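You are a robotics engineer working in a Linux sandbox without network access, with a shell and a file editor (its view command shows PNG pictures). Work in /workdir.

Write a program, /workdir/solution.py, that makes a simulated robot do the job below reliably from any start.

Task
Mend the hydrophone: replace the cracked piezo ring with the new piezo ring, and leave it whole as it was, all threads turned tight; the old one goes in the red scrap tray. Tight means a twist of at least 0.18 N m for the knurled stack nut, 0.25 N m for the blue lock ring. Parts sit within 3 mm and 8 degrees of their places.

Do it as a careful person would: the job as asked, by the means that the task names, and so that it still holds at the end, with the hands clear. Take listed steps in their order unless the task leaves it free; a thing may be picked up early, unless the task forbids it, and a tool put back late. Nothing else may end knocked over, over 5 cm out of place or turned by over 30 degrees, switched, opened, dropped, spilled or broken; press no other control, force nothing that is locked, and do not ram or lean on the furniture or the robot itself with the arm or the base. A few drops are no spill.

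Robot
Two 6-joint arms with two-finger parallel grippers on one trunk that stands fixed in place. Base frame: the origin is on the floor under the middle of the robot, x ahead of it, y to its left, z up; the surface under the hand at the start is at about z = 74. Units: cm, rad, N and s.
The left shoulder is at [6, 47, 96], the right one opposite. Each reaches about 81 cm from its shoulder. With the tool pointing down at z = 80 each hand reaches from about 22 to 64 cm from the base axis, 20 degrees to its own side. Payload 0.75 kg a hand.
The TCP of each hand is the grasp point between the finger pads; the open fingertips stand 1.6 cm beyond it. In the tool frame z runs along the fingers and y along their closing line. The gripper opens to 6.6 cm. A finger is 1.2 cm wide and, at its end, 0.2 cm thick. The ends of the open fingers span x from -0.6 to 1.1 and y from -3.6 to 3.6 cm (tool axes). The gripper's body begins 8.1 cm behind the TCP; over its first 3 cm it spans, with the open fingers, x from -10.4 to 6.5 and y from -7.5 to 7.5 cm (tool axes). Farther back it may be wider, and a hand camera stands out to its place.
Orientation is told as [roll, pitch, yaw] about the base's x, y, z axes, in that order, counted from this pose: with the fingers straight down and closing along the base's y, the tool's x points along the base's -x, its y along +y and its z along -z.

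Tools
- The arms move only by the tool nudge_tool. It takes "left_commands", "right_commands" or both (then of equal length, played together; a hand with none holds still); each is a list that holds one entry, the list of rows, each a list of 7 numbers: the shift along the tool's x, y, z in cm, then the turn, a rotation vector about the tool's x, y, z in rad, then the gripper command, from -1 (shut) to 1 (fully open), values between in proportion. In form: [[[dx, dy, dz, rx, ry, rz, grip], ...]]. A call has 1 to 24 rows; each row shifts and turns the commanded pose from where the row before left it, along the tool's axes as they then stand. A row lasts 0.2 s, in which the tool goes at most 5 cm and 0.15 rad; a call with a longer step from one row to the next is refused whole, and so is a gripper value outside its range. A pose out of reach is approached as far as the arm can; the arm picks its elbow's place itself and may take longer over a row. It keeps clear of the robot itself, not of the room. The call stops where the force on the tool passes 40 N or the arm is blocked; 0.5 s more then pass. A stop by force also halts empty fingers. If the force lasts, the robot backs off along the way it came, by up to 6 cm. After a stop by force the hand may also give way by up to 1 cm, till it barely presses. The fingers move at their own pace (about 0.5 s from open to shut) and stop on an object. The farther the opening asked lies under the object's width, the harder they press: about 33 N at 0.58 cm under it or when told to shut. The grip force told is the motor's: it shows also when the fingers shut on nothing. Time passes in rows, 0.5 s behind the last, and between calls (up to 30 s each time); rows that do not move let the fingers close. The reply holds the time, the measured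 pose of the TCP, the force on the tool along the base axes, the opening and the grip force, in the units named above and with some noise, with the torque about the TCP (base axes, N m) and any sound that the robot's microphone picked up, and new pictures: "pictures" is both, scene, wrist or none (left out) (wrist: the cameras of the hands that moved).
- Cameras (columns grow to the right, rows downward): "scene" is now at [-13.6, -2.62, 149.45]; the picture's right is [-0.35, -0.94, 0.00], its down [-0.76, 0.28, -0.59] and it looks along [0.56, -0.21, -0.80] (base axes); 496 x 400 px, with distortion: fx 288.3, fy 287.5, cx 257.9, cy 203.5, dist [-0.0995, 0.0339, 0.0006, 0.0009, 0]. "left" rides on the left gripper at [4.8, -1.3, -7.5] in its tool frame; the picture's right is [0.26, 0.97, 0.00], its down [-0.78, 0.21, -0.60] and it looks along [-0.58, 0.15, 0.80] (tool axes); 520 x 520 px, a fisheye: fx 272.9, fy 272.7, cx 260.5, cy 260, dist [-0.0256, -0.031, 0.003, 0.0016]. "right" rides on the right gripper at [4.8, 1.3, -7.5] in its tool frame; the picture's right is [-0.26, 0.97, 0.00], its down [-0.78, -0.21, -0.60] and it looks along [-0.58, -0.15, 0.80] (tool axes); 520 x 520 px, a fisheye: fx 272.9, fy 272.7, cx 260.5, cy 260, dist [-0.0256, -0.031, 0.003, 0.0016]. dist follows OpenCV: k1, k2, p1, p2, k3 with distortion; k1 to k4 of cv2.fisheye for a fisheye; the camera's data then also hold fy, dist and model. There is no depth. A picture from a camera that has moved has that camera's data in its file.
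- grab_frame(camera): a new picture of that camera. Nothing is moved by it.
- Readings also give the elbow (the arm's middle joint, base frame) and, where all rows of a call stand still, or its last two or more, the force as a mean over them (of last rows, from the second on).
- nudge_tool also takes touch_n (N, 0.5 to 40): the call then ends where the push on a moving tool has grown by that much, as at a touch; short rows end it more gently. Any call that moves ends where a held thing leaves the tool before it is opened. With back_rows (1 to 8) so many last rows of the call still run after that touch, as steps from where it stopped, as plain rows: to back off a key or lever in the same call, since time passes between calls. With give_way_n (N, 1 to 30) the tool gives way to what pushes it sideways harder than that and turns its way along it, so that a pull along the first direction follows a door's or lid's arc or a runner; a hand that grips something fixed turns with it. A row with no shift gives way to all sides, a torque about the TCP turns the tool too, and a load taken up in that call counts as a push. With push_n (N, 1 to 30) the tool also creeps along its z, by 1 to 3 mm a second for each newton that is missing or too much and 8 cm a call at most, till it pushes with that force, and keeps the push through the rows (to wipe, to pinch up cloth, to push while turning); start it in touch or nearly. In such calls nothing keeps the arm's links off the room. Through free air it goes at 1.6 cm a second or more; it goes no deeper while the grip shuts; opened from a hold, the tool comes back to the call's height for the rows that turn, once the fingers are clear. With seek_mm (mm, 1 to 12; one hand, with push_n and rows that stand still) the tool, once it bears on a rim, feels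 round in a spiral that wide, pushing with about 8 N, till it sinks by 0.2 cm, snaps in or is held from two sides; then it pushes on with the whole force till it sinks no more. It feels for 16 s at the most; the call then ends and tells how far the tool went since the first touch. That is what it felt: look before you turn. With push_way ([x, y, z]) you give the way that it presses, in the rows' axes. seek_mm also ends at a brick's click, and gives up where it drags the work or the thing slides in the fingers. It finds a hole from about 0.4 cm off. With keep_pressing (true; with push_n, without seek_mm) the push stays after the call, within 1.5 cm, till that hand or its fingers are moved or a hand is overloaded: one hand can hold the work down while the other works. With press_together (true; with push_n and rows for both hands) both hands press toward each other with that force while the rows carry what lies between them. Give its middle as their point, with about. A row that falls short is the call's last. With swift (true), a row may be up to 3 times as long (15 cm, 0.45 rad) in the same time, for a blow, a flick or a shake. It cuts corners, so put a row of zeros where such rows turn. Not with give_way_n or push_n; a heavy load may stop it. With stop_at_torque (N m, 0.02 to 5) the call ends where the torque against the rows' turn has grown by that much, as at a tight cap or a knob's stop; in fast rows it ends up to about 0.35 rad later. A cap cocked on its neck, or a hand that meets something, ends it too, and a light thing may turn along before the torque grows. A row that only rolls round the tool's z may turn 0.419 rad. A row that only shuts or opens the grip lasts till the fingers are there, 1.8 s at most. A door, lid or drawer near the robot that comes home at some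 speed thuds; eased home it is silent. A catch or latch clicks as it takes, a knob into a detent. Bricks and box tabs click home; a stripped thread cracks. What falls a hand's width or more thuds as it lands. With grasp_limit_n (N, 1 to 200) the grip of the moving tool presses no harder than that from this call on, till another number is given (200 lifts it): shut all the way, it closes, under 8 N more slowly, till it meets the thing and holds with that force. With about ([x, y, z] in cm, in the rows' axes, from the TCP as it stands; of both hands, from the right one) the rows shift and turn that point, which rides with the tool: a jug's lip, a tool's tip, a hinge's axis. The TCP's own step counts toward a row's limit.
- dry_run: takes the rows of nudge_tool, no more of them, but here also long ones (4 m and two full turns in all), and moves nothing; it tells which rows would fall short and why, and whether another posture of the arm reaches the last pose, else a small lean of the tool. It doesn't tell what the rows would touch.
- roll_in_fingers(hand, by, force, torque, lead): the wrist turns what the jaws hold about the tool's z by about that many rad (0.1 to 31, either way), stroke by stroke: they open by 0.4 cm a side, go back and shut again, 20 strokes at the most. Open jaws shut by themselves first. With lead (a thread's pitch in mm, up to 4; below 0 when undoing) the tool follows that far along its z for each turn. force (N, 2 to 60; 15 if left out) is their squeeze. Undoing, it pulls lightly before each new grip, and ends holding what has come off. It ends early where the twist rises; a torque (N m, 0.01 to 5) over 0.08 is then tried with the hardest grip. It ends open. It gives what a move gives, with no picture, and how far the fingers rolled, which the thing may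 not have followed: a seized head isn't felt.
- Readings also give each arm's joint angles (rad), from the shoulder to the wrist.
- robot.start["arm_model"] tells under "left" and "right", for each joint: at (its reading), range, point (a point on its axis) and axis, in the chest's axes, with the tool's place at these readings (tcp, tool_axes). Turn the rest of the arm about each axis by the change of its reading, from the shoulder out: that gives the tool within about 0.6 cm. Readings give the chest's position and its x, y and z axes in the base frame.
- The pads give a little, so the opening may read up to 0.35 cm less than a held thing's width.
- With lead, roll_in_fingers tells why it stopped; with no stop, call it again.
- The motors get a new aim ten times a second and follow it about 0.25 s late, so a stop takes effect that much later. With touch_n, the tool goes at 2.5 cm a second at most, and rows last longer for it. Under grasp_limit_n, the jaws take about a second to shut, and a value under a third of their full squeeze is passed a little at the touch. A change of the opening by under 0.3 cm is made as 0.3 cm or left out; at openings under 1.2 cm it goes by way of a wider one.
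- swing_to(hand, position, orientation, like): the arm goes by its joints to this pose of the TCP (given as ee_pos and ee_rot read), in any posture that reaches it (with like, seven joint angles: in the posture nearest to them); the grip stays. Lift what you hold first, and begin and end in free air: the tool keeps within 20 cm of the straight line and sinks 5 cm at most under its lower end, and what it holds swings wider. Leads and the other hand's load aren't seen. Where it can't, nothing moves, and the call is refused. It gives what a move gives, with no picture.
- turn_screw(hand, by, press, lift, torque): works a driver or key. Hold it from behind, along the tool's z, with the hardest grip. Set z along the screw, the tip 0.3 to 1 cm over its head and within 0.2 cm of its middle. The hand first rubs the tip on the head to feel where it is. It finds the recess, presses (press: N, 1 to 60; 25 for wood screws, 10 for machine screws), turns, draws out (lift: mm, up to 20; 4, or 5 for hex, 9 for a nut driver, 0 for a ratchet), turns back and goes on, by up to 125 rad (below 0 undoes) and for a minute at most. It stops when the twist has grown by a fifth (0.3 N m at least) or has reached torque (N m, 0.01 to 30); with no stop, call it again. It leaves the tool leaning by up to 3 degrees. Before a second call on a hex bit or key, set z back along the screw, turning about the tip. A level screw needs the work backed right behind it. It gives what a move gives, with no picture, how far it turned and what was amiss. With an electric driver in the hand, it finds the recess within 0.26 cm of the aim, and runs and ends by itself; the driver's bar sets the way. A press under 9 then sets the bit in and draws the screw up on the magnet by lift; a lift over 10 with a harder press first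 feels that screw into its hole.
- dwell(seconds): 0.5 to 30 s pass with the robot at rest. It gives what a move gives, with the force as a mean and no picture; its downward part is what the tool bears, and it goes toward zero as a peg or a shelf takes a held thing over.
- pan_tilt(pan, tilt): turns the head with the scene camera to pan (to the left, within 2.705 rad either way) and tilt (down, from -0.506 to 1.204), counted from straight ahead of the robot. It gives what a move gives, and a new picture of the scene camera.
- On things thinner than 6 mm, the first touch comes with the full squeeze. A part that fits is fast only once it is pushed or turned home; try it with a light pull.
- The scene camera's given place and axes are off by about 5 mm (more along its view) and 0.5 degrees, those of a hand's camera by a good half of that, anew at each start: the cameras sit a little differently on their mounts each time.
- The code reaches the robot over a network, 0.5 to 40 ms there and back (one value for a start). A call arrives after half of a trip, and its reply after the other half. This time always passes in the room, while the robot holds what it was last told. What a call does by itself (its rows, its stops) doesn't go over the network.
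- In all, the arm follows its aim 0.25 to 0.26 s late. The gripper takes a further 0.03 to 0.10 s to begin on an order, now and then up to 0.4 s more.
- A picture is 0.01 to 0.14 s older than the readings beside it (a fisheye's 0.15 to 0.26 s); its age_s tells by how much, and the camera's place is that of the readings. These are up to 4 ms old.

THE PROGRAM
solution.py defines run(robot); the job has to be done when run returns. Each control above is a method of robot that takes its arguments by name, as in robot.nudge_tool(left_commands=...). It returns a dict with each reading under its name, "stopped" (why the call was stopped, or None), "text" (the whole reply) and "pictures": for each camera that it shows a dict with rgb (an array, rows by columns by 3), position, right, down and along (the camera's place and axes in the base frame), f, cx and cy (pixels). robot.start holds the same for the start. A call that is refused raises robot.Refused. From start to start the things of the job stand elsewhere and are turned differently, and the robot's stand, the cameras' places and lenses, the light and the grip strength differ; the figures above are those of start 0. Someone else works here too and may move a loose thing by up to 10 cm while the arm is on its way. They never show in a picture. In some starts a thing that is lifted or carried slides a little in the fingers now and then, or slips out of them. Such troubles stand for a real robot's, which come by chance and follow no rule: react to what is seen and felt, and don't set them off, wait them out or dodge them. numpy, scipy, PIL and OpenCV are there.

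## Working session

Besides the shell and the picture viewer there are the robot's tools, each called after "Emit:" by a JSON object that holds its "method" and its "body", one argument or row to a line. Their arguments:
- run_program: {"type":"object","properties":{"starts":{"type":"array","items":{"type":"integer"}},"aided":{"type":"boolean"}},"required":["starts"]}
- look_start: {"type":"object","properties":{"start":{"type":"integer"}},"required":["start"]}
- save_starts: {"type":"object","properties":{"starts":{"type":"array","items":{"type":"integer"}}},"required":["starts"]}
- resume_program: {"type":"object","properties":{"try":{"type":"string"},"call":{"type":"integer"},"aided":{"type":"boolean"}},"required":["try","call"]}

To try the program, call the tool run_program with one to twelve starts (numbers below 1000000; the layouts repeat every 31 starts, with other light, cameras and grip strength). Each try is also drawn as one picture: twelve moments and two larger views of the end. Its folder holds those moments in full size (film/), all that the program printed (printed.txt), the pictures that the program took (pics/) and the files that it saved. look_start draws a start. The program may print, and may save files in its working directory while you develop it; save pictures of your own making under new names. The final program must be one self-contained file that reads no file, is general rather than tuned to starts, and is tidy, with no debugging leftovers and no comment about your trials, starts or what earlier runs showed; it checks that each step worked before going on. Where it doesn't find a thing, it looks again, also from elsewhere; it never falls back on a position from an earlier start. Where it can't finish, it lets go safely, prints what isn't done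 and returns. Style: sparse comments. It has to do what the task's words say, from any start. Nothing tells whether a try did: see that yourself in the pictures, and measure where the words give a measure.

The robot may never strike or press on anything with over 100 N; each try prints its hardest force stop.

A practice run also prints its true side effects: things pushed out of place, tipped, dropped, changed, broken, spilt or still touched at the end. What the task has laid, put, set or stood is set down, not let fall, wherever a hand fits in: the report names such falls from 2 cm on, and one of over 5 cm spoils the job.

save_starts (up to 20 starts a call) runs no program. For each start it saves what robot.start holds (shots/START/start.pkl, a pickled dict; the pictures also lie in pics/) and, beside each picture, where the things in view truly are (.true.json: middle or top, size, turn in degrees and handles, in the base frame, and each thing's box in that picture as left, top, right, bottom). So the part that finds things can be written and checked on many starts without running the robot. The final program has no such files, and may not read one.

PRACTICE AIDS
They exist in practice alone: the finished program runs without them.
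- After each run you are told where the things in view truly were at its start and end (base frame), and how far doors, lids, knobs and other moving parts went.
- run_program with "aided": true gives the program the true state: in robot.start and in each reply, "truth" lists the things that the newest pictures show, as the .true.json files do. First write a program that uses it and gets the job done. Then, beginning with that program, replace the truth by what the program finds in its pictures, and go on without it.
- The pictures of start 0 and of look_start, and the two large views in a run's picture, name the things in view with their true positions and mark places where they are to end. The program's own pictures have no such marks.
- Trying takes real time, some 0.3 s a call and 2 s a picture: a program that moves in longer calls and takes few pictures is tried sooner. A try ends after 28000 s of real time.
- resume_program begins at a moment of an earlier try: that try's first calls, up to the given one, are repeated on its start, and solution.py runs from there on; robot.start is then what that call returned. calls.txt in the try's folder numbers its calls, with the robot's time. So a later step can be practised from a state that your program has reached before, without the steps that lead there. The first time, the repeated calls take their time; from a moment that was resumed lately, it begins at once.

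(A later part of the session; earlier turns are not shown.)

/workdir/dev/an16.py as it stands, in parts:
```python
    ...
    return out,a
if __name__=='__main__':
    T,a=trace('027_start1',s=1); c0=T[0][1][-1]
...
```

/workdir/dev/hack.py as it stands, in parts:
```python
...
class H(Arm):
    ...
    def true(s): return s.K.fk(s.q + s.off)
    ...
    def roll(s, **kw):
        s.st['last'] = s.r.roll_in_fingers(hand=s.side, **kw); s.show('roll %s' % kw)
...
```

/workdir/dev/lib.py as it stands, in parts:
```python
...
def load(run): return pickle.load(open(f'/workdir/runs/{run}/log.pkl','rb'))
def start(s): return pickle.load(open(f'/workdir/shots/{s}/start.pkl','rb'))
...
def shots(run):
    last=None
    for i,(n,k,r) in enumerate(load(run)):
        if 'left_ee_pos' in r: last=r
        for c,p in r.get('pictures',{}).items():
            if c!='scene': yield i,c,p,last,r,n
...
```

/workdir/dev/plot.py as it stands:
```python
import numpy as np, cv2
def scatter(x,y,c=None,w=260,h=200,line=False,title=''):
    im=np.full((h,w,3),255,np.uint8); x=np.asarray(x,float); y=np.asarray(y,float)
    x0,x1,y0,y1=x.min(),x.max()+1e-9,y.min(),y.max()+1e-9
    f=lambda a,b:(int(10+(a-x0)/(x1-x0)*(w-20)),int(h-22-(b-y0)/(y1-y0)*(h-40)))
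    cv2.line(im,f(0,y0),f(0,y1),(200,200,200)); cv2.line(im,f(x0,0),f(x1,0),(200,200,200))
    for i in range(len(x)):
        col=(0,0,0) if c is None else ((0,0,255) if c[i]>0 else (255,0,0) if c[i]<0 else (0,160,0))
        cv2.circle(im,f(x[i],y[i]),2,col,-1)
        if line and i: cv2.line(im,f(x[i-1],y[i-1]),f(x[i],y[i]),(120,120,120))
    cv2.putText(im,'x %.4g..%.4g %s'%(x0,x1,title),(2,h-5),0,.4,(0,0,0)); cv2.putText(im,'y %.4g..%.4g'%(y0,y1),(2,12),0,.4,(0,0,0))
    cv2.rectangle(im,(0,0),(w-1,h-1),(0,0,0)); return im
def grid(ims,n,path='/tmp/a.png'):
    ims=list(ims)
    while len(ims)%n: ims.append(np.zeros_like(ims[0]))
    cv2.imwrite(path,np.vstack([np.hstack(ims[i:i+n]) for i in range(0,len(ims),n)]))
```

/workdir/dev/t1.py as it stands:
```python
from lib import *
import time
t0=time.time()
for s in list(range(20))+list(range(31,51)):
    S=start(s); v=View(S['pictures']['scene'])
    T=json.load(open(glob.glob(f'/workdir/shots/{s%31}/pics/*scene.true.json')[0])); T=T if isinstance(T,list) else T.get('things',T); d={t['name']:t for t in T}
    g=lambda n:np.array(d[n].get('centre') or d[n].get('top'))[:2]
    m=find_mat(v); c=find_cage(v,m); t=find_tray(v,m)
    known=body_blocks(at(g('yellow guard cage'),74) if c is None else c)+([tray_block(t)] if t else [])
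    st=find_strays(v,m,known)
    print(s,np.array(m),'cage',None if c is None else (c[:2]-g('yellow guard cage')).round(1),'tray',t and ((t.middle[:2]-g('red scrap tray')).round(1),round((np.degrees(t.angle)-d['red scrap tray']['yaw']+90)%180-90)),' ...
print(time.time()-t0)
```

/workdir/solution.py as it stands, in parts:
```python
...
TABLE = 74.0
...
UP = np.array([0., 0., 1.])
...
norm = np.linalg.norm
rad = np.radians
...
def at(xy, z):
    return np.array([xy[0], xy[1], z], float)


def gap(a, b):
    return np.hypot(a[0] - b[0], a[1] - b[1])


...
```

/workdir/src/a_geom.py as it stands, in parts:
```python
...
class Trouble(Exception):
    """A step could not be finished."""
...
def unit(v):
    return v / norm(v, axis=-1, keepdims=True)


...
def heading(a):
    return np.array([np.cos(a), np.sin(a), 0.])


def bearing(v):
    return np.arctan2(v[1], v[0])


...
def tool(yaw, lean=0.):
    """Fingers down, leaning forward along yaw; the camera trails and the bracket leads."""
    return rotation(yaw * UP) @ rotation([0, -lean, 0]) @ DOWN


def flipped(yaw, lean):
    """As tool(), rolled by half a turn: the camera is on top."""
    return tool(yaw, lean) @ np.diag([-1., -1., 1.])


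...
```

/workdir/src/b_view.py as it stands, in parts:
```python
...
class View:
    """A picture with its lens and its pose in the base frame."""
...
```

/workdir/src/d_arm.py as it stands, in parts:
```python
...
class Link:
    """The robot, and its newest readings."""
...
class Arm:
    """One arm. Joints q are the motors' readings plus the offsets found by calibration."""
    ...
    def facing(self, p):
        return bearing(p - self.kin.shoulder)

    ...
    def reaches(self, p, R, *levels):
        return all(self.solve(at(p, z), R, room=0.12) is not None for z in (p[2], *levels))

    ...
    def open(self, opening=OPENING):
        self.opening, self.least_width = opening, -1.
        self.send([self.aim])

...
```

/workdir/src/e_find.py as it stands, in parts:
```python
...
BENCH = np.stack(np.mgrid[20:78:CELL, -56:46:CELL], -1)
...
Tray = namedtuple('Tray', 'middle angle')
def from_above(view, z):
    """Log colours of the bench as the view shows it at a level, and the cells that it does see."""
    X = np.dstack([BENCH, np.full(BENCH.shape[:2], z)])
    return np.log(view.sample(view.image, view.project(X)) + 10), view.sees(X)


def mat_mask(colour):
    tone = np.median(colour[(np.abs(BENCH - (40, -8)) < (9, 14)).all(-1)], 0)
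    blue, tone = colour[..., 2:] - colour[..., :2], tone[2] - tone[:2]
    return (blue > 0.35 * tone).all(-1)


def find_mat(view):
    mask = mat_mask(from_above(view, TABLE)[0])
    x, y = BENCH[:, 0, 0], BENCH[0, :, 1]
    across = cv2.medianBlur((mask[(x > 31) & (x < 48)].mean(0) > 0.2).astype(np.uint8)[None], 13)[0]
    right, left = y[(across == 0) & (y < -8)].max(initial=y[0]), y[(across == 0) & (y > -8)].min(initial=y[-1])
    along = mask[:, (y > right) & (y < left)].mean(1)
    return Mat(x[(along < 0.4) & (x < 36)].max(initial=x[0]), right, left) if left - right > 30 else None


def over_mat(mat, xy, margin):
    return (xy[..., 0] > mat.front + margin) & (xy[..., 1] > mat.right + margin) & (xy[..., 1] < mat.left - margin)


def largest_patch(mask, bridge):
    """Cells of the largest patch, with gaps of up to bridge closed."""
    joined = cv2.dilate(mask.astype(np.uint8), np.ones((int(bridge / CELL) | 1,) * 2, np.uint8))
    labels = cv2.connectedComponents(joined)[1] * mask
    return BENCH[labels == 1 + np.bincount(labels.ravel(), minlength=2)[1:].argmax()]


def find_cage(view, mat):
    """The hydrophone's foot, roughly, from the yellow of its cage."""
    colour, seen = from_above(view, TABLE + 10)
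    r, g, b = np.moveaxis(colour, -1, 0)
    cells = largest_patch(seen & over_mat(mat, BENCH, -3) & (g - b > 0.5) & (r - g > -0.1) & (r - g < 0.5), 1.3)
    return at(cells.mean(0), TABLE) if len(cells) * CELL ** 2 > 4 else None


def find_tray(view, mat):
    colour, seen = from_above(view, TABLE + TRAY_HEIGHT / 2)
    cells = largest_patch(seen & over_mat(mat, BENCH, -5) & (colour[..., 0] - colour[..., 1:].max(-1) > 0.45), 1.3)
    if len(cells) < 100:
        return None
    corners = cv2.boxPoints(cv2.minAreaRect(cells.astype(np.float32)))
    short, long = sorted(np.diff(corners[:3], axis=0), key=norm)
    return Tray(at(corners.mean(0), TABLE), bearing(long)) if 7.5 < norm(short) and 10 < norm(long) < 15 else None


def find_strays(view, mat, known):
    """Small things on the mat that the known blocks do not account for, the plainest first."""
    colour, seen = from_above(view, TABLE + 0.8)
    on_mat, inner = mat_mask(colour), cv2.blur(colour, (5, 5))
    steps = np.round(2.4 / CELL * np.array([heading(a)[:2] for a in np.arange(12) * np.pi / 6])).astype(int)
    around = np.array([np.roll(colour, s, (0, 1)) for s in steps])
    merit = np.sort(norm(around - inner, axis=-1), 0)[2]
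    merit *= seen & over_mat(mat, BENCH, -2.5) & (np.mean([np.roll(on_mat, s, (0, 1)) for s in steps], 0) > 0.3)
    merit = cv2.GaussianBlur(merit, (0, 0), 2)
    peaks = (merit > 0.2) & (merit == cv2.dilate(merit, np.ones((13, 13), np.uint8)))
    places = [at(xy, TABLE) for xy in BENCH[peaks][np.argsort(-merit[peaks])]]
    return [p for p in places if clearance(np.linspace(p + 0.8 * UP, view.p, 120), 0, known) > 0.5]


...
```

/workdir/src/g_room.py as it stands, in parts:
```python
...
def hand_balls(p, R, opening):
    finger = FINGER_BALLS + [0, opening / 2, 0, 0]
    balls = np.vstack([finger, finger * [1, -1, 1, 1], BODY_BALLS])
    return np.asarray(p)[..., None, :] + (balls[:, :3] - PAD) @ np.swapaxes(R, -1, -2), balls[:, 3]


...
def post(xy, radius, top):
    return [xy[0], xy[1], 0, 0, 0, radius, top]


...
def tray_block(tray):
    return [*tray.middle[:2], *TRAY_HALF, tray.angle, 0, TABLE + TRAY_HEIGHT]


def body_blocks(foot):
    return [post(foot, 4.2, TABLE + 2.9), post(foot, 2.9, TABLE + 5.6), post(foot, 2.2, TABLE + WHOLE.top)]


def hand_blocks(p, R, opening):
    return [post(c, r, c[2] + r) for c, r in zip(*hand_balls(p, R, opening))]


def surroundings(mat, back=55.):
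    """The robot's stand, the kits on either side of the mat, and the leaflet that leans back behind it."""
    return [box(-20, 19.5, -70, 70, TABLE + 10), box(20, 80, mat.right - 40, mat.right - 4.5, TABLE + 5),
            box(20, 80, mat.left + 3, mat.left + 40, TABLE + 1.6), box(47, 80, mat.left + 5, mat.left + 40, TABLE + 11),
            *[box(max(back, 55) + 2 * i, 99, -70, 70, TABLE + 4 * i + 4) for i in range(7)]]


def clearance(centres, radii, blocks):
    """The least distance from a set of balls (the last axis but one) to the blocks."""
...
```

```bash
cd /workdir; cat > dev/t2.py <<'E'
from lib import *
ims=[]
for s in (1,10,11,17,31,32,34,40,43,48,50,13):
    v=View(start(s)['pictures']['scene']); c,seen=from_above(v,74.8); im=(np.exp(c)-10).clip(0,255).astype(np.uint8)[::-1,::-1,::-1]
    r,g,b=np.moveaxis(c,-1,0)
    m=np.dstack([mat_mask(c),(g-b>.5)&(r-g>-.1)&(r-g<.5),c[...,0]-c[...,1:].max(-1)>.45])[::-1,::-1].astype(np.uint8)*255
    o=np.vstack([im,m]).copy(); cv2.putText(o,str(s),(2,14),0,.5,(0,255,255)); ims.append(o)
    print(s,np.exp(np.median(c[(np.abs(BENCH - (40, -8)) < (9, 14)).all(-1)], 0)).round())
grid(ims,4)
E
python dev/t2.py
```

```text
1 [180. 229. 263.]
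10 [125. 170. 221.]
11 [157. 197. 236.]
17 [163. 215. 263.]
31 [147. 202. 256.]
32 [ 92. 112. 141.]
34 [171. 232. 264.]
40 [156. 210. 263.]
43 [132. 182. 238.]
48 [113. 152. 200.]
50 [133. 189. 252.]
13 [109. 152. 201.]
```

View /tmp/a.png

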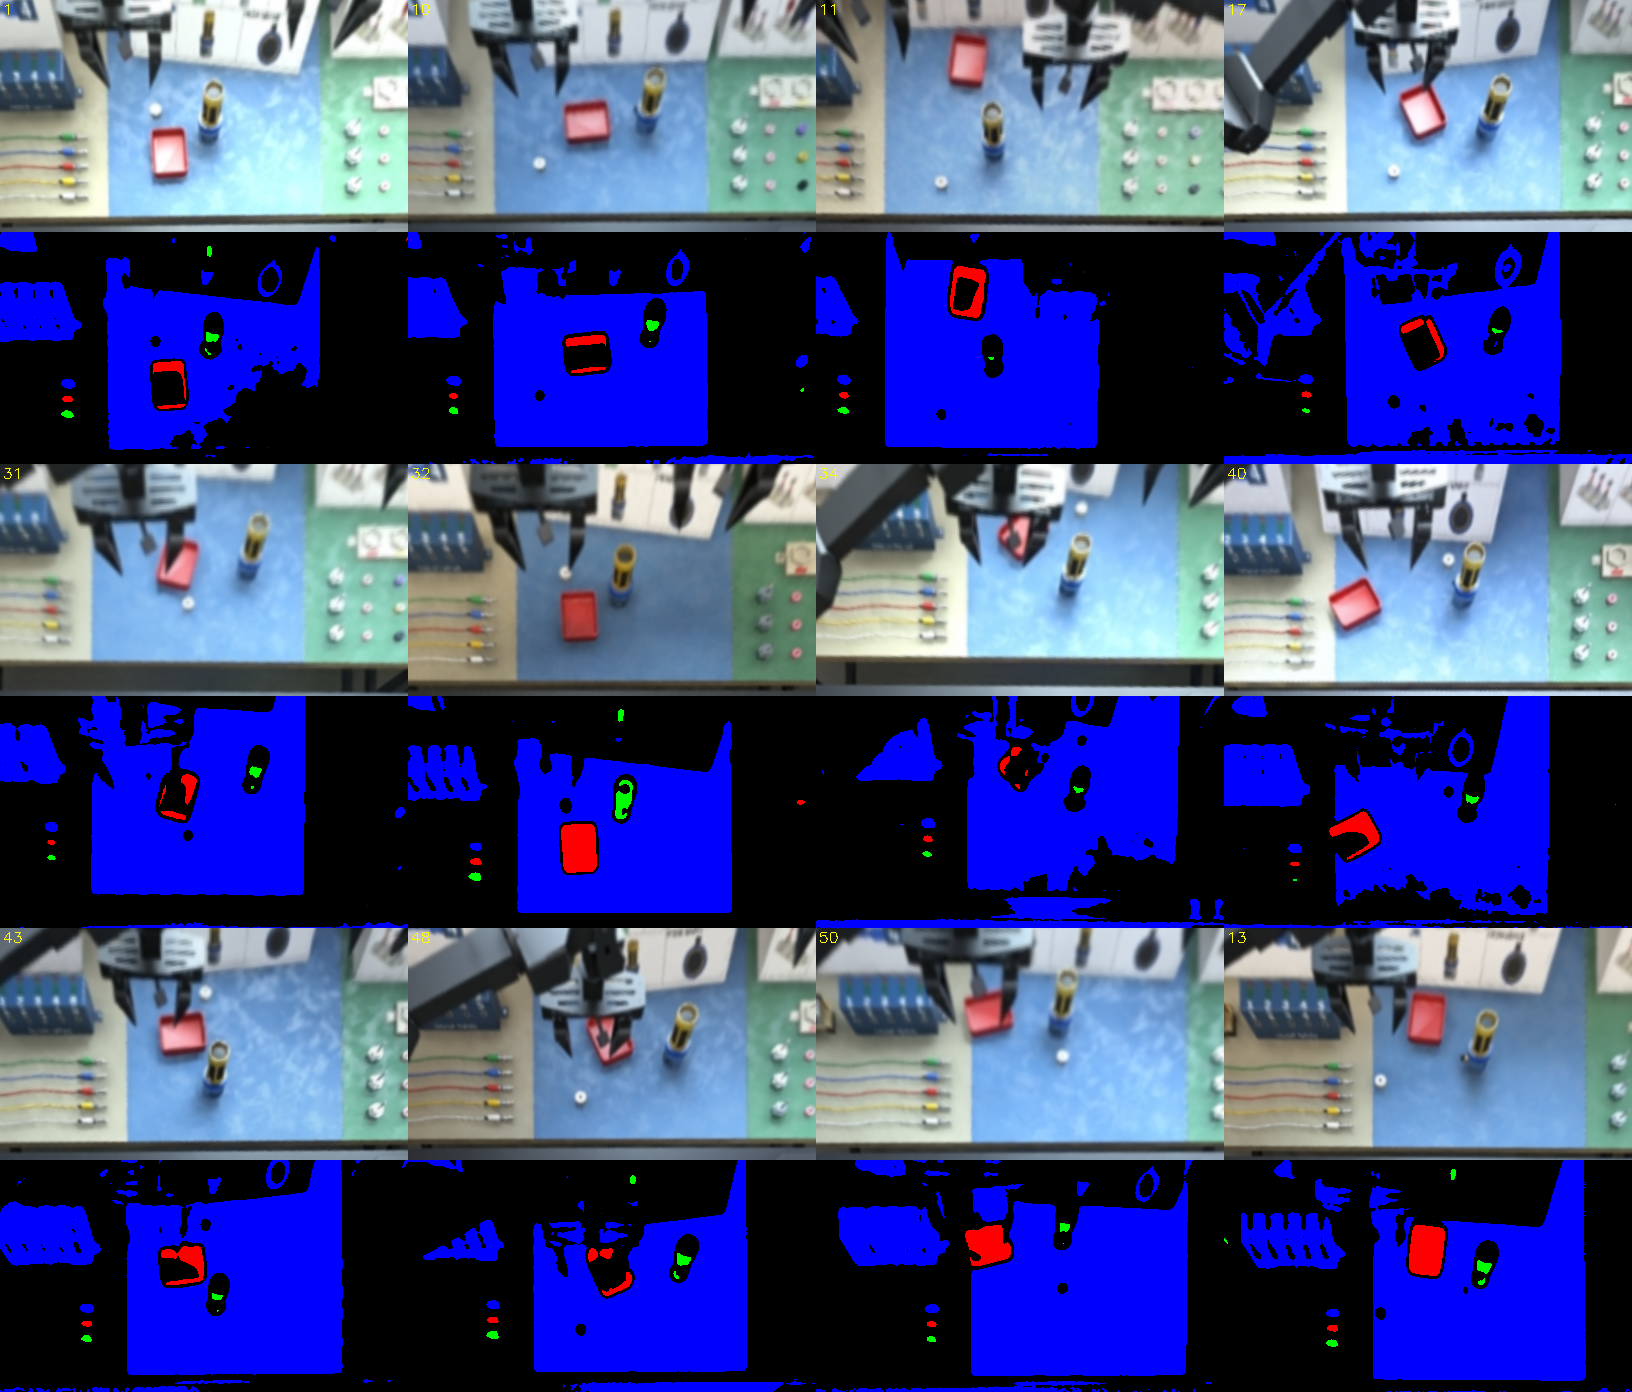

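```bash
cd /workdir; python - <<'E'
e=open('src/e_find.py').read()
e=e.replace('''def mat_mask(colour):
    tone = np.median(colour[(np.abs(BENCH - (40, -8)) < (9, 14)).all(-1)], 0)
    blue, tone = colour[..., 2:] - colour[..., :2], tone[2] - tone[:2]
    return (blue > 0.35 * tone).all(-1)
''','''def mat_tone(colour, seen):
    blue = seen & (colour[..., 2] - colour[..., 0] > 0.15) & (np.abs(BENCH - (42, -8)) < (12, 18)).all(-1)
    return np.median(colour[blue], 0) if blue.any() else np.log([110., 150., 200.])


def mat_mask(colour, seen):
    r, g, b = np.moveaxis(colour, -1, 0)
    tone = mat_tone(colour, seen)
    return (b - r > 0.3 * (tone[2] - tone[0])) & (b - g > -0.02)
''')
e=e.replace("mask = mat_mask(from_above(view, TABLE)[0])","mask = mat_mask(*from_above(view, TABLE))").replace("(x > 31) & (x < 48)","(x > 31) & (x < 54)")
e=e.replace('''    cells = largest_patch(seen & over_mat(mat, BENCH, -3) & (g - b > 0.5) & (r - g > -0.1) & (r - g < 0.5), 1.3)
''','''    yellow = (g - b > 0.15) & (r - g > -0.12) & (r + b - 2 * g < -0.1) & (b < mat_tone(colour, seen)[2] - 0.5)
    cells = largest_patch(seen & over_mat(mat, BENCH, -3) & yellow, 1.3)
''')
e=e.replace('''    cells = largest_patch(seen & over_mat(mat, BENCH, -5) & (colour[..., 0] - colour[..., 1:].max(-1) > 0.45), 1.3)
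''','''    r, g, b = np.moveaxis(colour, -1, 0)
    cells = largest_patch(seen & over_mat(mat, BENCH, -3.5) & (r - g > 0.15) & (r + b - 2 * g > 0.2), 0.8)
''')
e=e.replace("mat_mask(colour), cv2","mat_mask(colour, seen), cv2")
e=e.replace("def find_strays(view, mat, known):","def find_strays(view, mat, known, white):").replace('''    merit = np.sort(norm(around - inner, axis=-1), 0)[2]
''','''    merit = np.sort(inner.min(-1) - around.min(-1) if white else norm(around - inner, axis=-1), 0)[3]
''').replace("(merit > 0.2) &","(merit > 0.08 + 0.1 * (not white)) &")
open('src/e_find.py','w').write(e)
E
sed -i 's/find_strays(v,m,known)/find_strays(v,m,known,True)/' dev/t1.py; python dev/t1.py | sed 's/array//g' | cut -c1-150
```

```text
0 [ 29.25 -31.    23.25] cage [-0.6 -0.2] tray (([ 0.2, -0.2]), 1) ring [0.4 0. ] [34.4 20. ] [ 33.1 -20.5] [34.4  5.5]
1 [ 24.  -35.   19.5] cage [-2.4  0.9] tray (([-0.2,  0.7]), -3) ring [0.2 0.9] [18.  13.9] [ 26.  -38.4] [ 19.8 -31.1]
2 [ 24.5  -25.    30.25] cage [-0.2  1.1] tray (([0.7, 1.2]), -3) ring [0.9 1.5] [9.1 1.2] [28.2 11.4] [ 8.6 10.4]
3 [ 29.75 -46.5    8.25] cage [-0.6 -0.1] tray (([ 0. , -1.5]), 0) ring [ 1.1 -0.6] [-2.2 19.2] [-10.2  29.2] [ 2.3 19.6]
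4 [ 24.75 -36.75  18.  ] cage [-0.2 -0.5] tray (([ 0.7, -0.7]), 1) ring [ 1.1 -0.6] [  9.1 -12.6] [  9.4 -18.6] [ 15.4 -20.1]
5 [ 30.   -31.5   23.75] cage [-1.1  0.1] tray (([1.7, 0. ]), 0) ring [ 1.4 -0.1] [27.1 -6.4] [ 26.4 -13.8] [13.6  2.9]
6 [ 25.5  -30.75  24.25] cage [36.1  9. ] tray (([2.4, 0.7]), 1) ring [2.5 0.4] [19.5 14.1] [ 14.5 -17.9] [10.8  7.6]
7 [ 30.25 -40.5   14.25] cage [0.7 0.8] tray (([1.9, 0.6]), 2) ring [1.9 0.8] [ 28.6 -38.4] [ 25.6 -26.6] [28.6 -0.2]
8 [ 24.25 -40.    14.5 ] cage [-0.6  0.9] tray (([0.2, 0.9]), 0) ring [0.5 1. ] [ 7.2 14.8]
9 [ 24.75 -36.5   18.  ] cage [ 0.1 -0.4] tray (([ 0.8, -0.5]), -1) ring [ 1.1 -0.7] [ 7.1 13.1] [ 23.4 -15.4] [6.9 8.8]
10 [ 24.5 -30.   25. ] cage [-1.7  1.5] tray (([0.7, 1.1]), 0) ring [0.6 1.2] [26.1 -1.6] [29.8 -0.1] [41.4 -6.6]
11 [ 24.   -25.75  29.25] cage [-1.8  0.3] tray (([0.9, 0.3]), 1) ring [0.6 0.6] [ 28.1 -29.2] [ 32.4 -35.6] [ 21.1 -27.4]
12 [ 25.25 -40.    14.5 ] cage [0.1 0.9] tray (([1.5, 0.8]), 0) ring [1.5 0.8] [ 6.  15.3] [-10.5  -4.4]
13 [ 23.  -45.5   9. ] cage [-2.3  0.6] tray (([-0.7,  0.3]), 0) ring [-0.6  0.2] [ 37.4 -44.6] [25.8  1.7] [ 16.8 -27.6]
14 [ 24.75 -36.75  17.75] cage [-0.3 -0.7] tray (([ 0.8, -0.8]), -1) ring [ 1.1 -0.8] [ 15.8 -13.1] [15.8 -8.4] [15.4 -5.1]
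15 [ 24.5  -26.25  28.  ] cage [-0.4 -0.5] tray (([ 0.5, -0.4]), -1) ring [ 36.8 -29.2] [ 37.8 -41.4] [ 29.4 -48.4] [ 27.8 -41.6]
16 [ 30.5  -31.75  23.  ] cage [ 0.6 -0.8] tray (([ 2.3, -0.5]), 2) ring [ 2.1 -0.6] [30.6 12.4] [ 29.4 -23. ] [24.4  1.7]
17 [ 24.75 -39.25  15.75] cage [-0.9  2.5] tray (([1.1, 1.9]), -1) ring [39.8 11.8] [31.3 -5.2] [31.6  4.8] [41.   2.2]
18 [ 29.75 -47.     8.  ] cage [-0.6 -0.4] tray (([ 0.8, -0.6]), 0) ring [ 1.  -0.8] [ 29.6 -14. ] [29.  -5.8] [ 26.  -45.8]
19 [ 24.   -47.     8.75] cage [-0.5  0.1] tray (([0.7, 0.2]), 1) ring [ 0.6 -0.2] [32.2 18.3] [30.4 23.8] [ 32.6 -24.4]
31 [ 28.5  -31.25  23.5 ] cage [-2.8  0.2] tray (([-0.5, -0.2]), -1) ring [-0.4 -0.2] [33.6 19.5] [33.6  5. ] [ 33.4 -20.5]
32 [ 24.   -35.75  18.75] cage [-0.7  0.1] tray (([0.1, 0.3]), 0) ring [0.2 0.7] [13.8  0.9] [14.   4.4] [26.2  2.7]
33 [ 24.25 -26.    28.5 ] cage [-0.7 -0. ] tray (([0.3, 0.1]), 1) ring [22.6 15.4] [ 0.4 -0. ] [15.2 14.2] [22.9 23.7]
34 [ 29.5 -45.5   8.5] cage [-1.6  0.4] tray (([-0.9,  1.9]), 45) ring [ 0.3 -0.1] [ 3.1 30.2] [ 8.6 23.4] [ 1.8 25.2]
35 [ 23.5  -35.25  19.5 ] cage [-1.5  0.7] tray (([-0.3,  0.8]), 0) ring [0.1 1.2] [ 14.6 -19.1] [  8.4 -11.6] [  7.4 -17.8]
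36 [ 29.   -30.25  24.25] cage [-1.3  0.6] tray (([0.1, 0.7]), -1) ring [0.4 0.1] [ 26.1 -49.6] [20.1  3.4] [22.8  3.6]
37 [ 24.75 -30.5   24.  ] cage [34.7  8.6] tray (([0.8, 0.4]), 1) ring [0.8 0.4] [ 12.8 -17.2] [11.   5.4] [12.8 -0.6]
38 [ 29.75 -41.    13.75] cage [0.3 0.1] tray (([ 1.3, -0.1]), 2) ring [ 1.4 -0.2] [ 28.6 -38.2] [ 21.9 -22.9] [  9.6 -21.2]
39 [ 23.75 -41.    14.  ] cage [-2.4  0.8] tray (([0.1, 0.3]), -1) ring [0.5 0.2] [ 26.7 -26.8] [ 27.4 -38.2] [27.4 14.8]
40 [ 23.5  -36.25  18.5 ] cage [-2.8  0.4] tray (([-0.6, -0.1]), -1) ring [-0.4 -0.2] [11.4  9.6] [6.4 9.8] [16.1 21.8]
41 [ 24.   -29.75  25.  ] cage [-0.7  1.3] tray (([-0. ,  1.3]), 0) ring [-0.1  1.4] [38.8  9.4] [39.8  1.4]
42 [ 23.75 -25.25  28.5 ] cage [-1.5  0.2] tray (([-0.6, -0.3]), 2) ring [-0.4  0.3] [34.4 14.8] [ 35.6 -29.9] [ 19.6 -12.9]
43 [ 24.5 -41.   14.5] cage [-1.4  1. ] tray (([1.1, 0.9]), 1) ring [1.  0.8] [2.3 9.8] [ 7.3 17.6] [ -7. -22.]
44 [ 25.25 -46.     8.5 ] cage [-1.1  0.5] tray (([1.8, 0. ]), 0) ring [ 1.6 -0. ] [27.1 -1. ] [ 20.1 -28. ]
45 [ 24.5  -35.75  18.5 ] cage [-0.2  0. ] tray (([0.7, 0.1]), -1) ring [ 0.9 -0.1] [15.1 -8.6] [ 21.4 -18.4] [21.4 25.6]
46 [ 23.5  -25.5   28.25] cage [-1.5 -0.2] tray (([-1., -0.]), 1) ring [ 25.4 -48.2] [ 29.8 -49.4] [-0.9 -0.6] [ 20.6 -30.2]
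47 [ 29.   -30.25  24.  ] cage [-0.8  0.4] tray (([0.2, 0.9]), -1) ring [0.1 0.7] [ 23.8 -39. ] [ 27.4 -20.3] [ 23.6 -17. ]
48 [ 25.25 -40.    14.75] cage [-1.   1.7] tray (([1.7, 1.4]), 3) ring [1.5 1.2] [25.8  9.8] [42.8 -8.8] [29.6  3.5]
49 [ 29.75 -46.25   8.5 ] cage [-0.4 -0. ] tray (([1.2, 0. ]), 0) ring [ 1.  -0.2] [16.8 11.8] [ 29.6 -11.8] [ 15.8 -13.5]
50 [ 24.25 -48.5    7.5 ] cage [-1.5 -1. ] tray (([ 0.7, -1.2]), 1) ring [ 0.9 -1.7] [ 32.2 -22. ] [21.9  7. ] [27.4 15.8]
6.558798551559448
```

```bash
cd /workdir; python - <<'E'
e=open('src/e_find.py').read()
e=e.replace("axis=-1), 0)[3]","axis=-1), 0)[1]").replace("0) > 0.3)\n","0) > 0.1)\n").replace("seen & over_mat(mat, BENCH, -3) & yellow","seen & over_mat(mat, BENCH, -3) & (BENCH[..., 0] < 64) & yellow")
e=e.replace("merit *= seen & over_mat(mat, BENCH, -2.5) & (np.mean([np.roll(on_mat, s, (0, 1)) for s in steps], 0) > 0.1)\n    merit = cv2.GaussianBlur(merit, (0, 0), 2)","merit = cv2.GaussianBlur(np.maximum(merit, 0), (0, 0), 1.5)\n    merit *= seen & over_mat(mat, BENCH, -3) & (np.sum([np.roll(on_mat, s, (0, 1)) for s in steps], 0) > 1)")
e=e.replace("(merit > 0.08 + 0.1 * (not white))","(merit > (0.06 if white else 0.15))")
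open('src/e_find.py','w').write(e)
E
python dev/t1.py | sed 's/array//g; s/\[[^]]*\] cage/cage/; s/tray.*ring//' | cut -c1-110 | paste - - | column -t -s$'\t'
```

```text
bash: column: command not found
```

```bash
cd /workdir; python dev/t1.py | sed 's/array//g; s/\[[^]]*\] cage/cage/; s/tray.*ring//' | cut -c1-75 | paste - - 
```

```text
0 cage [-0.6 -0.2]  [ 0.4 -0.2] [34.4 20. ] [33.1 25. ] [34.4  8.5]	1 cage [-2.4  0.9]  [0.2 0.9] [17.8 13.9] [26.8  6.9] [13.2 13.4]
2 cage [-0.2  1.1]  [0.9 1.2] [16.4 12. ] [28.2 14.4] [20.9 12.4]	3 cage [-0.6 -0.1]  [ 1.1 -0.6] [10.3 31.4] [-3.4 20.2] [ 2.1 19.4]
4 cage [-0.2 -0.5]  [ 1.1 -0.6] [  9.4 -13.4] [ 26.1 -23.1] [ 14.4 -19.4]	5 cage [-1.1  0.1]  [27.1 -6.6] [ 1.6 -0.1] [13.4  3.1] [12.4 -6.4]
6 cage [1.1 0.4]  [2.5 0.4] [19.3 13.8] [ 14.5 -17.9] [13.3  0.6]	7 cage [0.7 0.8]  [1.9 0.8] [ 28.6 -41.2] [ 27.9 -34.4] [ 25.6 -27.9]
8 cage [-0.6  0.9]  [0.5 1. ] [ 13.2 -18. ] [-8.   2.2]	9 cage [ 0.1 -0.4]  [ 0.9 -0.7] [ 8.4 14.8]
10 cage [-1.7  1.5]  [0.6 1.2] [28.8 -0.8] [ 12.6 -34. ] [40.6 -6.8]	11 cage [-1.8  0.3]  [0.6 0.6] [ 28.1 -29.2] [ 16.8 -32.2] [ 21.4 -27.4]
12 cage [0.1 0.9]  [1.5 0.8] [-6.5  0.3] [-10.7  -0.2]	13 cage [-2.3  0.6]  [-0.6  0.2] [ 16.4 -28.3] [ 12.8 -15.8]
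14 cage [-0.3 -0.7]  [ 1.1 -0.8] [ 21.4 -10.1] [21.1  3.4] [ 16.1 -13.4]	15 cage [-0.4 -0.5]  [ 36.4 -29.4] [ 37.8 -41.4] [ 0.9 -0.1] [ 27.8 -41.9]
16 cage [ 0.6 -0.8]  [ 2.1 -0.6] [ 33.8 -40.3] [30.1 12.2] [ 29.4 -23. ]	17 cage [-0.9  2.5]  [31.3 -5.2] [37.8 11. ] [30.8  4.2] [1.3 1.8]
18 cage [-0.6 -0.4]  [ 1.  -0.8] [ 26.8 -45.8] [ 29.6 -24.8] [29.6 -6. ]	19 cage [-0.5  0.1]  [ 0.6 -0.4] [31.9 18.6] [30.4 25. ] [  8.4 -19.7]
31 cage [-2.8  0.2]  [-0.4 -0.2] [34.1 19.8] [34.4  5.2] [23.1 18.8]	32 cage [-0.7  0.1]  [0.2 0.7] [14.2  3.6] [14.   0.9] [26.2 -1.6]
33 cage [-0.7 -0. ]  [0.4 0.2] [22.2 15.2] [27.6 17.4] [22.9 23.7]	34 cage [-1.6  0.4]  [ 0.3 -0.1] [ 8.6 23.6] [ 3.1 30.2] [ 1.6 25.4]
35 cage [-1.5  0.7]  [0.1 0.9] [ 14.8 -19.1] [  7.4 -17.6] [  8.4 -11.8]	36 cage [-1.3  0.6]  [0.4 0.1] [31.8  3.4] [22.6  3.9] [31.1 -2.4]
37 cage [9.8 8.1]  [1.  0.4] [11.3  5.4] [ 13.3 -16.9] [-14.   17.1]	38 cage [0.3 0.1]  [1.4 0.1] [ 28.6 -42.4] [ 28.6 -24.9] [ 28.2 -14.4]
39 cage [-2.4  0.8]  [0.5 0.2] [27.4  3.8] [27.2 16.5] [  2.2 -28.2]	40 cage [-2.8  0.4]  [-0.4 -0.2] [10.6  9.8] [16.1 22.1] [7.4 9.8]
41 cage [-0.7  1.3]  [0.1 1.4] [38.8  9.2] [ 12.8 -16.6]	42 cage [-1.5  0.2]  [-0.4  0.3] [33.8 14.4] [ 28.8 -40.2]
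43 cage [-1.4  1. ]  [1.  0.8] [13.3 22.8] [-11.2 -26.7] [ -6.7 -22. ]	44 cage [-1.1  0.5]  [ 1.6 -0. ] [ 19.6 -28.6]
45 cage [-0.2  0. ]  [ 0.6 -0.1] [ 21.4 -24.1] [-5.9  8.2] [20.4 30.4]	46 cage [-1.5 -0.2]  [-0.4 -0.1] [ 26.1 -39.2] [ 19.6 -23.2] [ 31.4 -49.9]
47 cage [-0.8  0.4]  [0.1 0.7] [31.8  5.9] [ 27.1 -20. ] [ 27.6 -40. ]	48 cage [-1.   1.7]  [1.5 1.2] [39.8 -2.5] [29.3  3.8] [35.6  1.5]
49 cage [-0.4 -0. ]  [ 1.  -0.2] [17.  11.8] [12.5 11.5] [ 29.6 -24.5]	50 cage [-1.5 -1. ]  [ 0.9 -1.7] [  8.6 -21. ] [  4.1 -25.7] [27.4 16. ]
6.176010608673096	
```

```bash
cd /workdir; cat > dev/t2.py <<'E'
from lib import *
ims=[]
for s in (37,17,15,5):
    v=View(start(s)['pictures']['scene']); c,seen=from_above(v,84 if s==37 else 74.8); im=(np.exp(c)-10).clip(0,255).astype(np.uint8)[::-1,::-1,::-1]
    r,g,b=np.moveaxis(c,-1,0); mat=find_mat(v)
    m=np.dstack([mat_mask(c,seen),(g - b > 0.15) & (r - g > -0.12) & (r + b - 2 * g < -0.1) & (b < mat_tone(c, seen)[2] - 0.5),(r - g > 0.15) & (r + b - 2 * g > 0.2)])[::-1,::-1].astype(np.uint8)*255
    m=m.copy()
    for k,p in enumerate(find_strays(v,mat,body_blocks(find_cage(v,mat))+[tray_block(find_tray(v,mat))],True)[:5]): cv2.putText(m,str(k),(int((46-p[1])*4)-4,int((78-p[0])*4)+4),0,.5,(255,255,255))
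    o=np.vstack([im,m]).copy(); cv2.putText(o,str(s),(2,14),0,.5,(0,255,255)); ims.append(o)
    print(s,np.exp(mat_tone(c,seen)).round())
grid(ims,4)
E
python dev/t2.py
```

```text
37 [145. 183. 225.]
17 [162. 215. 263.]
15 [118. 163. 215.]
5 [152. 203. 247.]
```

View /tmp/a.png

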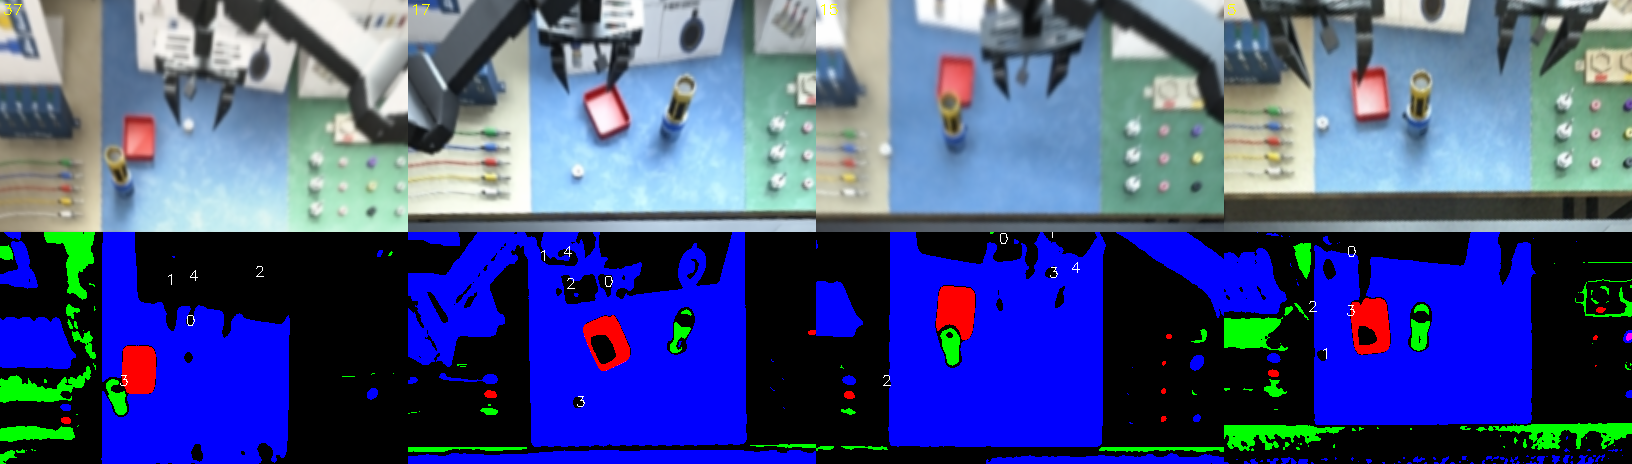

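```bash
cd /workdir; python - <<'E'
e=open('src/e_find.py').read()
e=e.replace("(b < mat_tone(colour, seen)[2] - 0.5)","(b < cv2.blur(b, (49, 49)) - 0.3)")
e=e.replace('''def mat_tone(colour, seen):
    blue = seen & (colour[..., 2] - colour[..., 0] > 0.15) & (np.abs(BENCH - (42, -8)) < (12, 18)).all(-1)
    return np.median(colour[blue], 0) if blue.any() else np.log([110., 150., 200.])


def mat_mask(colour, seen):
    r, g, b = np.moveaxis(colour, -1, 0)
    tone = mat_tone(colour, seen)
    return (b - r > 0.3 * (tone[2] - tone[0])) & (b - g > -0.02)
''','''def mat_mask(colour, seen):
    r, g, b = np.moveaxis(colour, -1, 0)
    middle = seen & (b - r > 0.15) & (np.abs(BENCH - (42, -8)) < (12, 18)).all(-1)
    return (b - r > 0.3 * np.median(np.r_[(b - r)[middle], 0.5])) & (b - g > -0.02)
''')
e=e.replace("merit *= seen & over_mat(mat, BENCH, -3) &","merit *= seen & over_mat(mat, BENCH, -3) & (BENCH[..., 0] < 72) &")
open('src/e_find.py','w').write(e)
E
python dev/t1.py | sed 's/array//g; s/\[[^]]*\] cage//; s/tray.*//' | cut -c1-75 | paste - - - - - -
cat > src/h_plan.py <<'E'


LEANS = rad([0, 8, 15, 22, 29, 35])
HOLD_LEAN = rad(44)
CRUISE = TABLE + 15
LOFT = TABLE + 20.5
HAND_OPENING = 4.4
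Plan = namedtuple('Plan', 'worker holder station heading route spots margin')


def best_pose(arm, p, lean, blocks, opening=HAND_OPENING, levels=(CRUISE,)):
    """The clearance and the orientation of the roomiest way to stand at p with this lean."""
    swings = rad(np.arange(-45, 46, 7.5) if lean else np.arange(-150, 151, 10))
    poses = np.array([tool(arm.facing(p) + swing, lean) for swing in swings])
    room = clearance(*hand_balls(p, poses, opening), blocks)
    for i in np.argsort(0.1 * np.abs(swings) - np.minimum(room, 2)):
        if room[i] > 0 and arm.reaches(p, poses[i], *levels):
            return room[i], poses[i]
    return -1., None


def best_poses(arms, points, blocks, opening=HAND_OPENING, leans=LEANS):
    """The arm, and an orientation for each point, to take a thing from one to the next with the same lean."""
    best = (0., None, None)
    for arm in arms:
        for lean in leans:
            if max(gap(p, arm.kin.shoulder) for p in points) < 60 + 21 * np.sin(lean):
                rooms, poses = zip(*[best_pose(arm, p, lean, blocks, opening) for p in points])
                if min(rooms) > 1.2:
                    return arm, poses
                best = max(best, (min(rooms), arm, poses), key=lambda choice: choice[0])
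    return best[1:]


def hold_pose(foot, way, back=0.):
    """Where the holder pinches the cable gland, which points at it."""
    R = flipped(way, HOLD_LEAN)
    return foot - 3.3 * heading(way) + 1.25 * UP - back * R[:, 2], R


def drag_route(start, goal, blocks):
    """The shortest way for the hydrophone, straight or with one bend, that keeps its gland off the blocks."""
    def room(points):
        return clearance(points, 4.2, blocks)

    bends = np.array([(start + goal) / 2 + d * heading(bearing(goal - start) + np.pi / 2) for d in range(-12, 13, 2)])
    need = np.minimum(1., room(start[None]) - 0.1)
    for bend in sorted(bends, key=lambda p: gap(p, start)):
        if room(np.r_[np.linspace(start, bend, 12), np.linspace(bend, goal, 12)]) > need:
            return [start, bend, goal]
    return None


def parking(worker, station, way, mat, blocks, margin):
    """Places for two tall and six small parts that the upright hand can get at, or None."""
    places = np.array([at((x, y), TABLE) for x in np.arange(26, 53, 1.25) for y in np.arange(-46, 30, 1.25)])
    distance = norm((places - worker.kin.shoulder)[:, :2], axis=1)
    places = places[over_mat(mat, places, 2 + margin) & (distance > 33) & (distance < 56)
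                    & (unit(places - station + 1e-6) @ heading(way) > -0.6) & (norm(places - station, axis=1) < 26)]
    places = places[clearance(places[:, None], 3, blocks) > margin]
    poses = np.array([tool(worker.facing(station) + swing) for swing in rad(np.arange(-135, 136, 22.5))])
    balls = hand_balls(places[:, None] + 0.3 * UP, poses, HAND_OPENING)
    room = clearance(*balls, blocks)
    for way_out in np.arange(8) * np.pi / 4:
        free, spots = room, []
        for radius, height, apart in [(2.9, 7.8, 7.), (1.9, 7., 6.)] + [(1.4, 1.4, 4.5 + margin / 2)] * 6:
            usable = np.flatnonzero(free.max(1) > margin)
            if not len(usable):
                break
            spots.append(places[usable[np.argmax(places[usable] @ heading(way_out + 0.2))]])
            free = np.minimum(free, clearance(*balls, [post(spots[-1], radius, TABLE + height)]))
            free = np.where(norm(places - spots[-1], axis=1, keepdims=True) < apart, -1, free)
        else:
            return spots
    return None


def make_plan(arms, mat, foot, tray, ring):
    """Choose the arms' roles, where the hydrophone is worked on, and where its parts are laid out."""
    fixed = surroundings(mat) + [tray_block(tray)]
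    loose = [tray_block(tray), post(ring, 1.4, TABLE + 1.4), box(0, mat.front, -70, 70, TABLE + 1)]
    stations = np.array([at((x, y), TABLE) for x in np.arange(32, 50.1, 1.5) for y in np.arange(-34, 24, 1.5)])
    stations = stations[over_mat(mat, stations, 6)]
    choices = [(gap(station, foot) + max(0, gap(foot, worker.kin.shoulder) - 57), worker, holder, station)
               for worker, holder in (arms, arms[::-1]) for station in stations
               if gap(foot, worker.kin.shoulder) < 67 and 40 < gap(station, worker.kin.shoulder) < 54.5
               and 50 < gap(station, holder.kin.shoulder) < 69]
    for margin in (2., 1.5, 1., 0.6):
        for _, worker, holder, station in sorted(choices, key=lambda choice: choice[0]):
            if clearance(station[None], 4.2, loose) < margin:
                continue
            for way in holder.facing(station) + rad([36, -36]):
                hand = [hold_pose(station, way + turn, back) for turn in (-0.1, 0.1) for back in (0, 4)]
                if min(clearance(*hand_balls(p, R, 3.3), fixed) for p, R in hand) < margin / 2:
                    continue
                if not all(holder.reaches(p, R) for p, R in hand):
                    continue
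                blocks = fixed + body_blocks(station) + [loose[1]] + hand_blocks(*hold_pose(station, way), 1.2)
                spots = parking(worker, station, way, mat, blocks, margin)
                route = spots and drag_route(foot, station, loose)
                if route and best_poses(arms, [ring + 0.4 * UP], surroundings(mat, ring[0] + 3) + [loose[0]]
                                        + body_blocks(station))[0]:
                    return Plan(worker, holder, station, way, route, spots, margin)
    raise Trouble('there is no room to work on the hydrophone')
E
cat > dev/t3.py <<'E'
from lib import *
import time
ims=[]
def layout(s):
    S=start(s); v=View(S['pictures']['scene'])
    T=json.load(open(glob.glob(f'/workdir/shots/{s%31}/pics/*scene.true.json')[0])); T=T if isinstance(T,list) else T.get('things',T); d={t['name']:t for t in T}
    g=lambda n:at(d[n].get('centre') or d[n].get('top'),74)
    class Rb: start=S
    l=Link(Rb); return [Arm(l,x) for x in ('left','right')],find_mat(v),g('yellow guard cage'),Tray(g('red scrap tray'),rad(d['red scrap tray']['yaw'])),g('piezo ring')
def sketch(arms,mat,foot,tray,ring,P,s):
    im=np.full((220,320,3),255,np.uint8); px=lambda p:(int((35-p[1])*3.7),int((74-p[0])*3.7))
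    cv2.rectangle(im,px((74,mat.left)),px((mat.front,mat.right)),(255,220,190),-1)
    cv2.fillPoly(im,[np.array([px(tray.middle+a*5.5*heading(tray.angle)+b*4.25*heading(tray.angle+np.pi/2)) for a,b in ((1,1),(1,-1),(-1,-1),(-1,1))])],(0,0,255))
    cv2.circle(im,px(ring),5,(120,120,120),-1); cv2.circle(im,px(foot),10,(0,200,255),1)
    if P:
        for c,r in zip(*hand_balls(*hold_pose(P.station,P.heading),1.2)): cv2.circle(im,px(c),int(r*3.7),(90,90,90),1)
        cv2.circle(im,px(P.station),10,(0,200,255),-1); cv2.polylines(im,[np.array([px(p) for p in P.route])],False,(0,0,0))
        for k,p in enumerate(P.spots): cv2.circle(im,px(p),[10,7,5][min(k,2)],(0,120,0),-1)
        cv2.circle(im,px(P.worker.kin.shoulder),int(56*3.7),(200,0,200))
    cv2.putText(im,'%s %s'%(s,P and (P.worker.side,P.margin)),(2,14),0,.5,(0,0,0)); return im
if __name__=='__main__':
  for s in range(20):
    L=layout(s); t=time.time()
    try: P=make_plan(*L)
    except Trouble: P=None
    print(s,'%.1fs'%(time.time()-t),end='; '); ims.append(sketch(*L,P,s))
  grid(ims,5)
E
python dev/t3.py
```

```text
0  [-0.5 -0.2] 	1  [-2.5  1. ] 	2  [-0.1  1.1] 	3  [-0.7 -0.1] 	4  [-0.2 -0.5] 	5  [-1.2  0.1] 
6  [0.6 0.4] 	7  [0.6 0.8] 	8  [-0.5  0.9] 	9  [ 0.2 -0.4] 	10  [-1.7  1.5] 	11  [-1.8  0.3] 
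12  [-1.  1.] 	13  [-3.3  0.9] 	14  [-0.6 -0.8] 	15  [-0.6 -0.5] 	16  [-0.9 -0.6] 	17  [-1.   2.5] 
18  [-1.5 -0.2] 	19  [-0.7  0.1] 	31  [-2.9  0.3] 	32  [-0.6  0.1] 	33  [-0.5 -0.1] 	34  [-1.7  0.4] 
35  [-1.5  0.7] 	36  [-1.4  0.6] 	37  [-1.9 -0.4] 	38  [0.1 0. ] 	39  [-2.5  0.8] 	40  [-2.9  0.4] 
41  [-0.6  1.3] 	42  [-1.5  0.2] 	43  [-1.5  0.9] 	44  [-1.2  0.5] 	45  [-0.4 -0. ] 	46  [-1.7 -0.3] 
47  [-1.   0.5] 	48  [-1.   1.7] 	49  [-0.5 -0. ] 	50  [-1.7 -0.9] 	5.824447870254517	
0 2.5s; 1 0.4s; 2 0.7s; 3 0.2s; 4 0.4s; 5 0.3s; 6 7.9s; 7 0.4s; 8 0.4s; 9 0.2s; 10 0.7s; 11 0.3s; 12 0.2s; 13 0.4s; 14 0.2s; 15 0.7s; 16 1.5s; 17 0.2s; 18 0.1s; 19 0.2s; 
```

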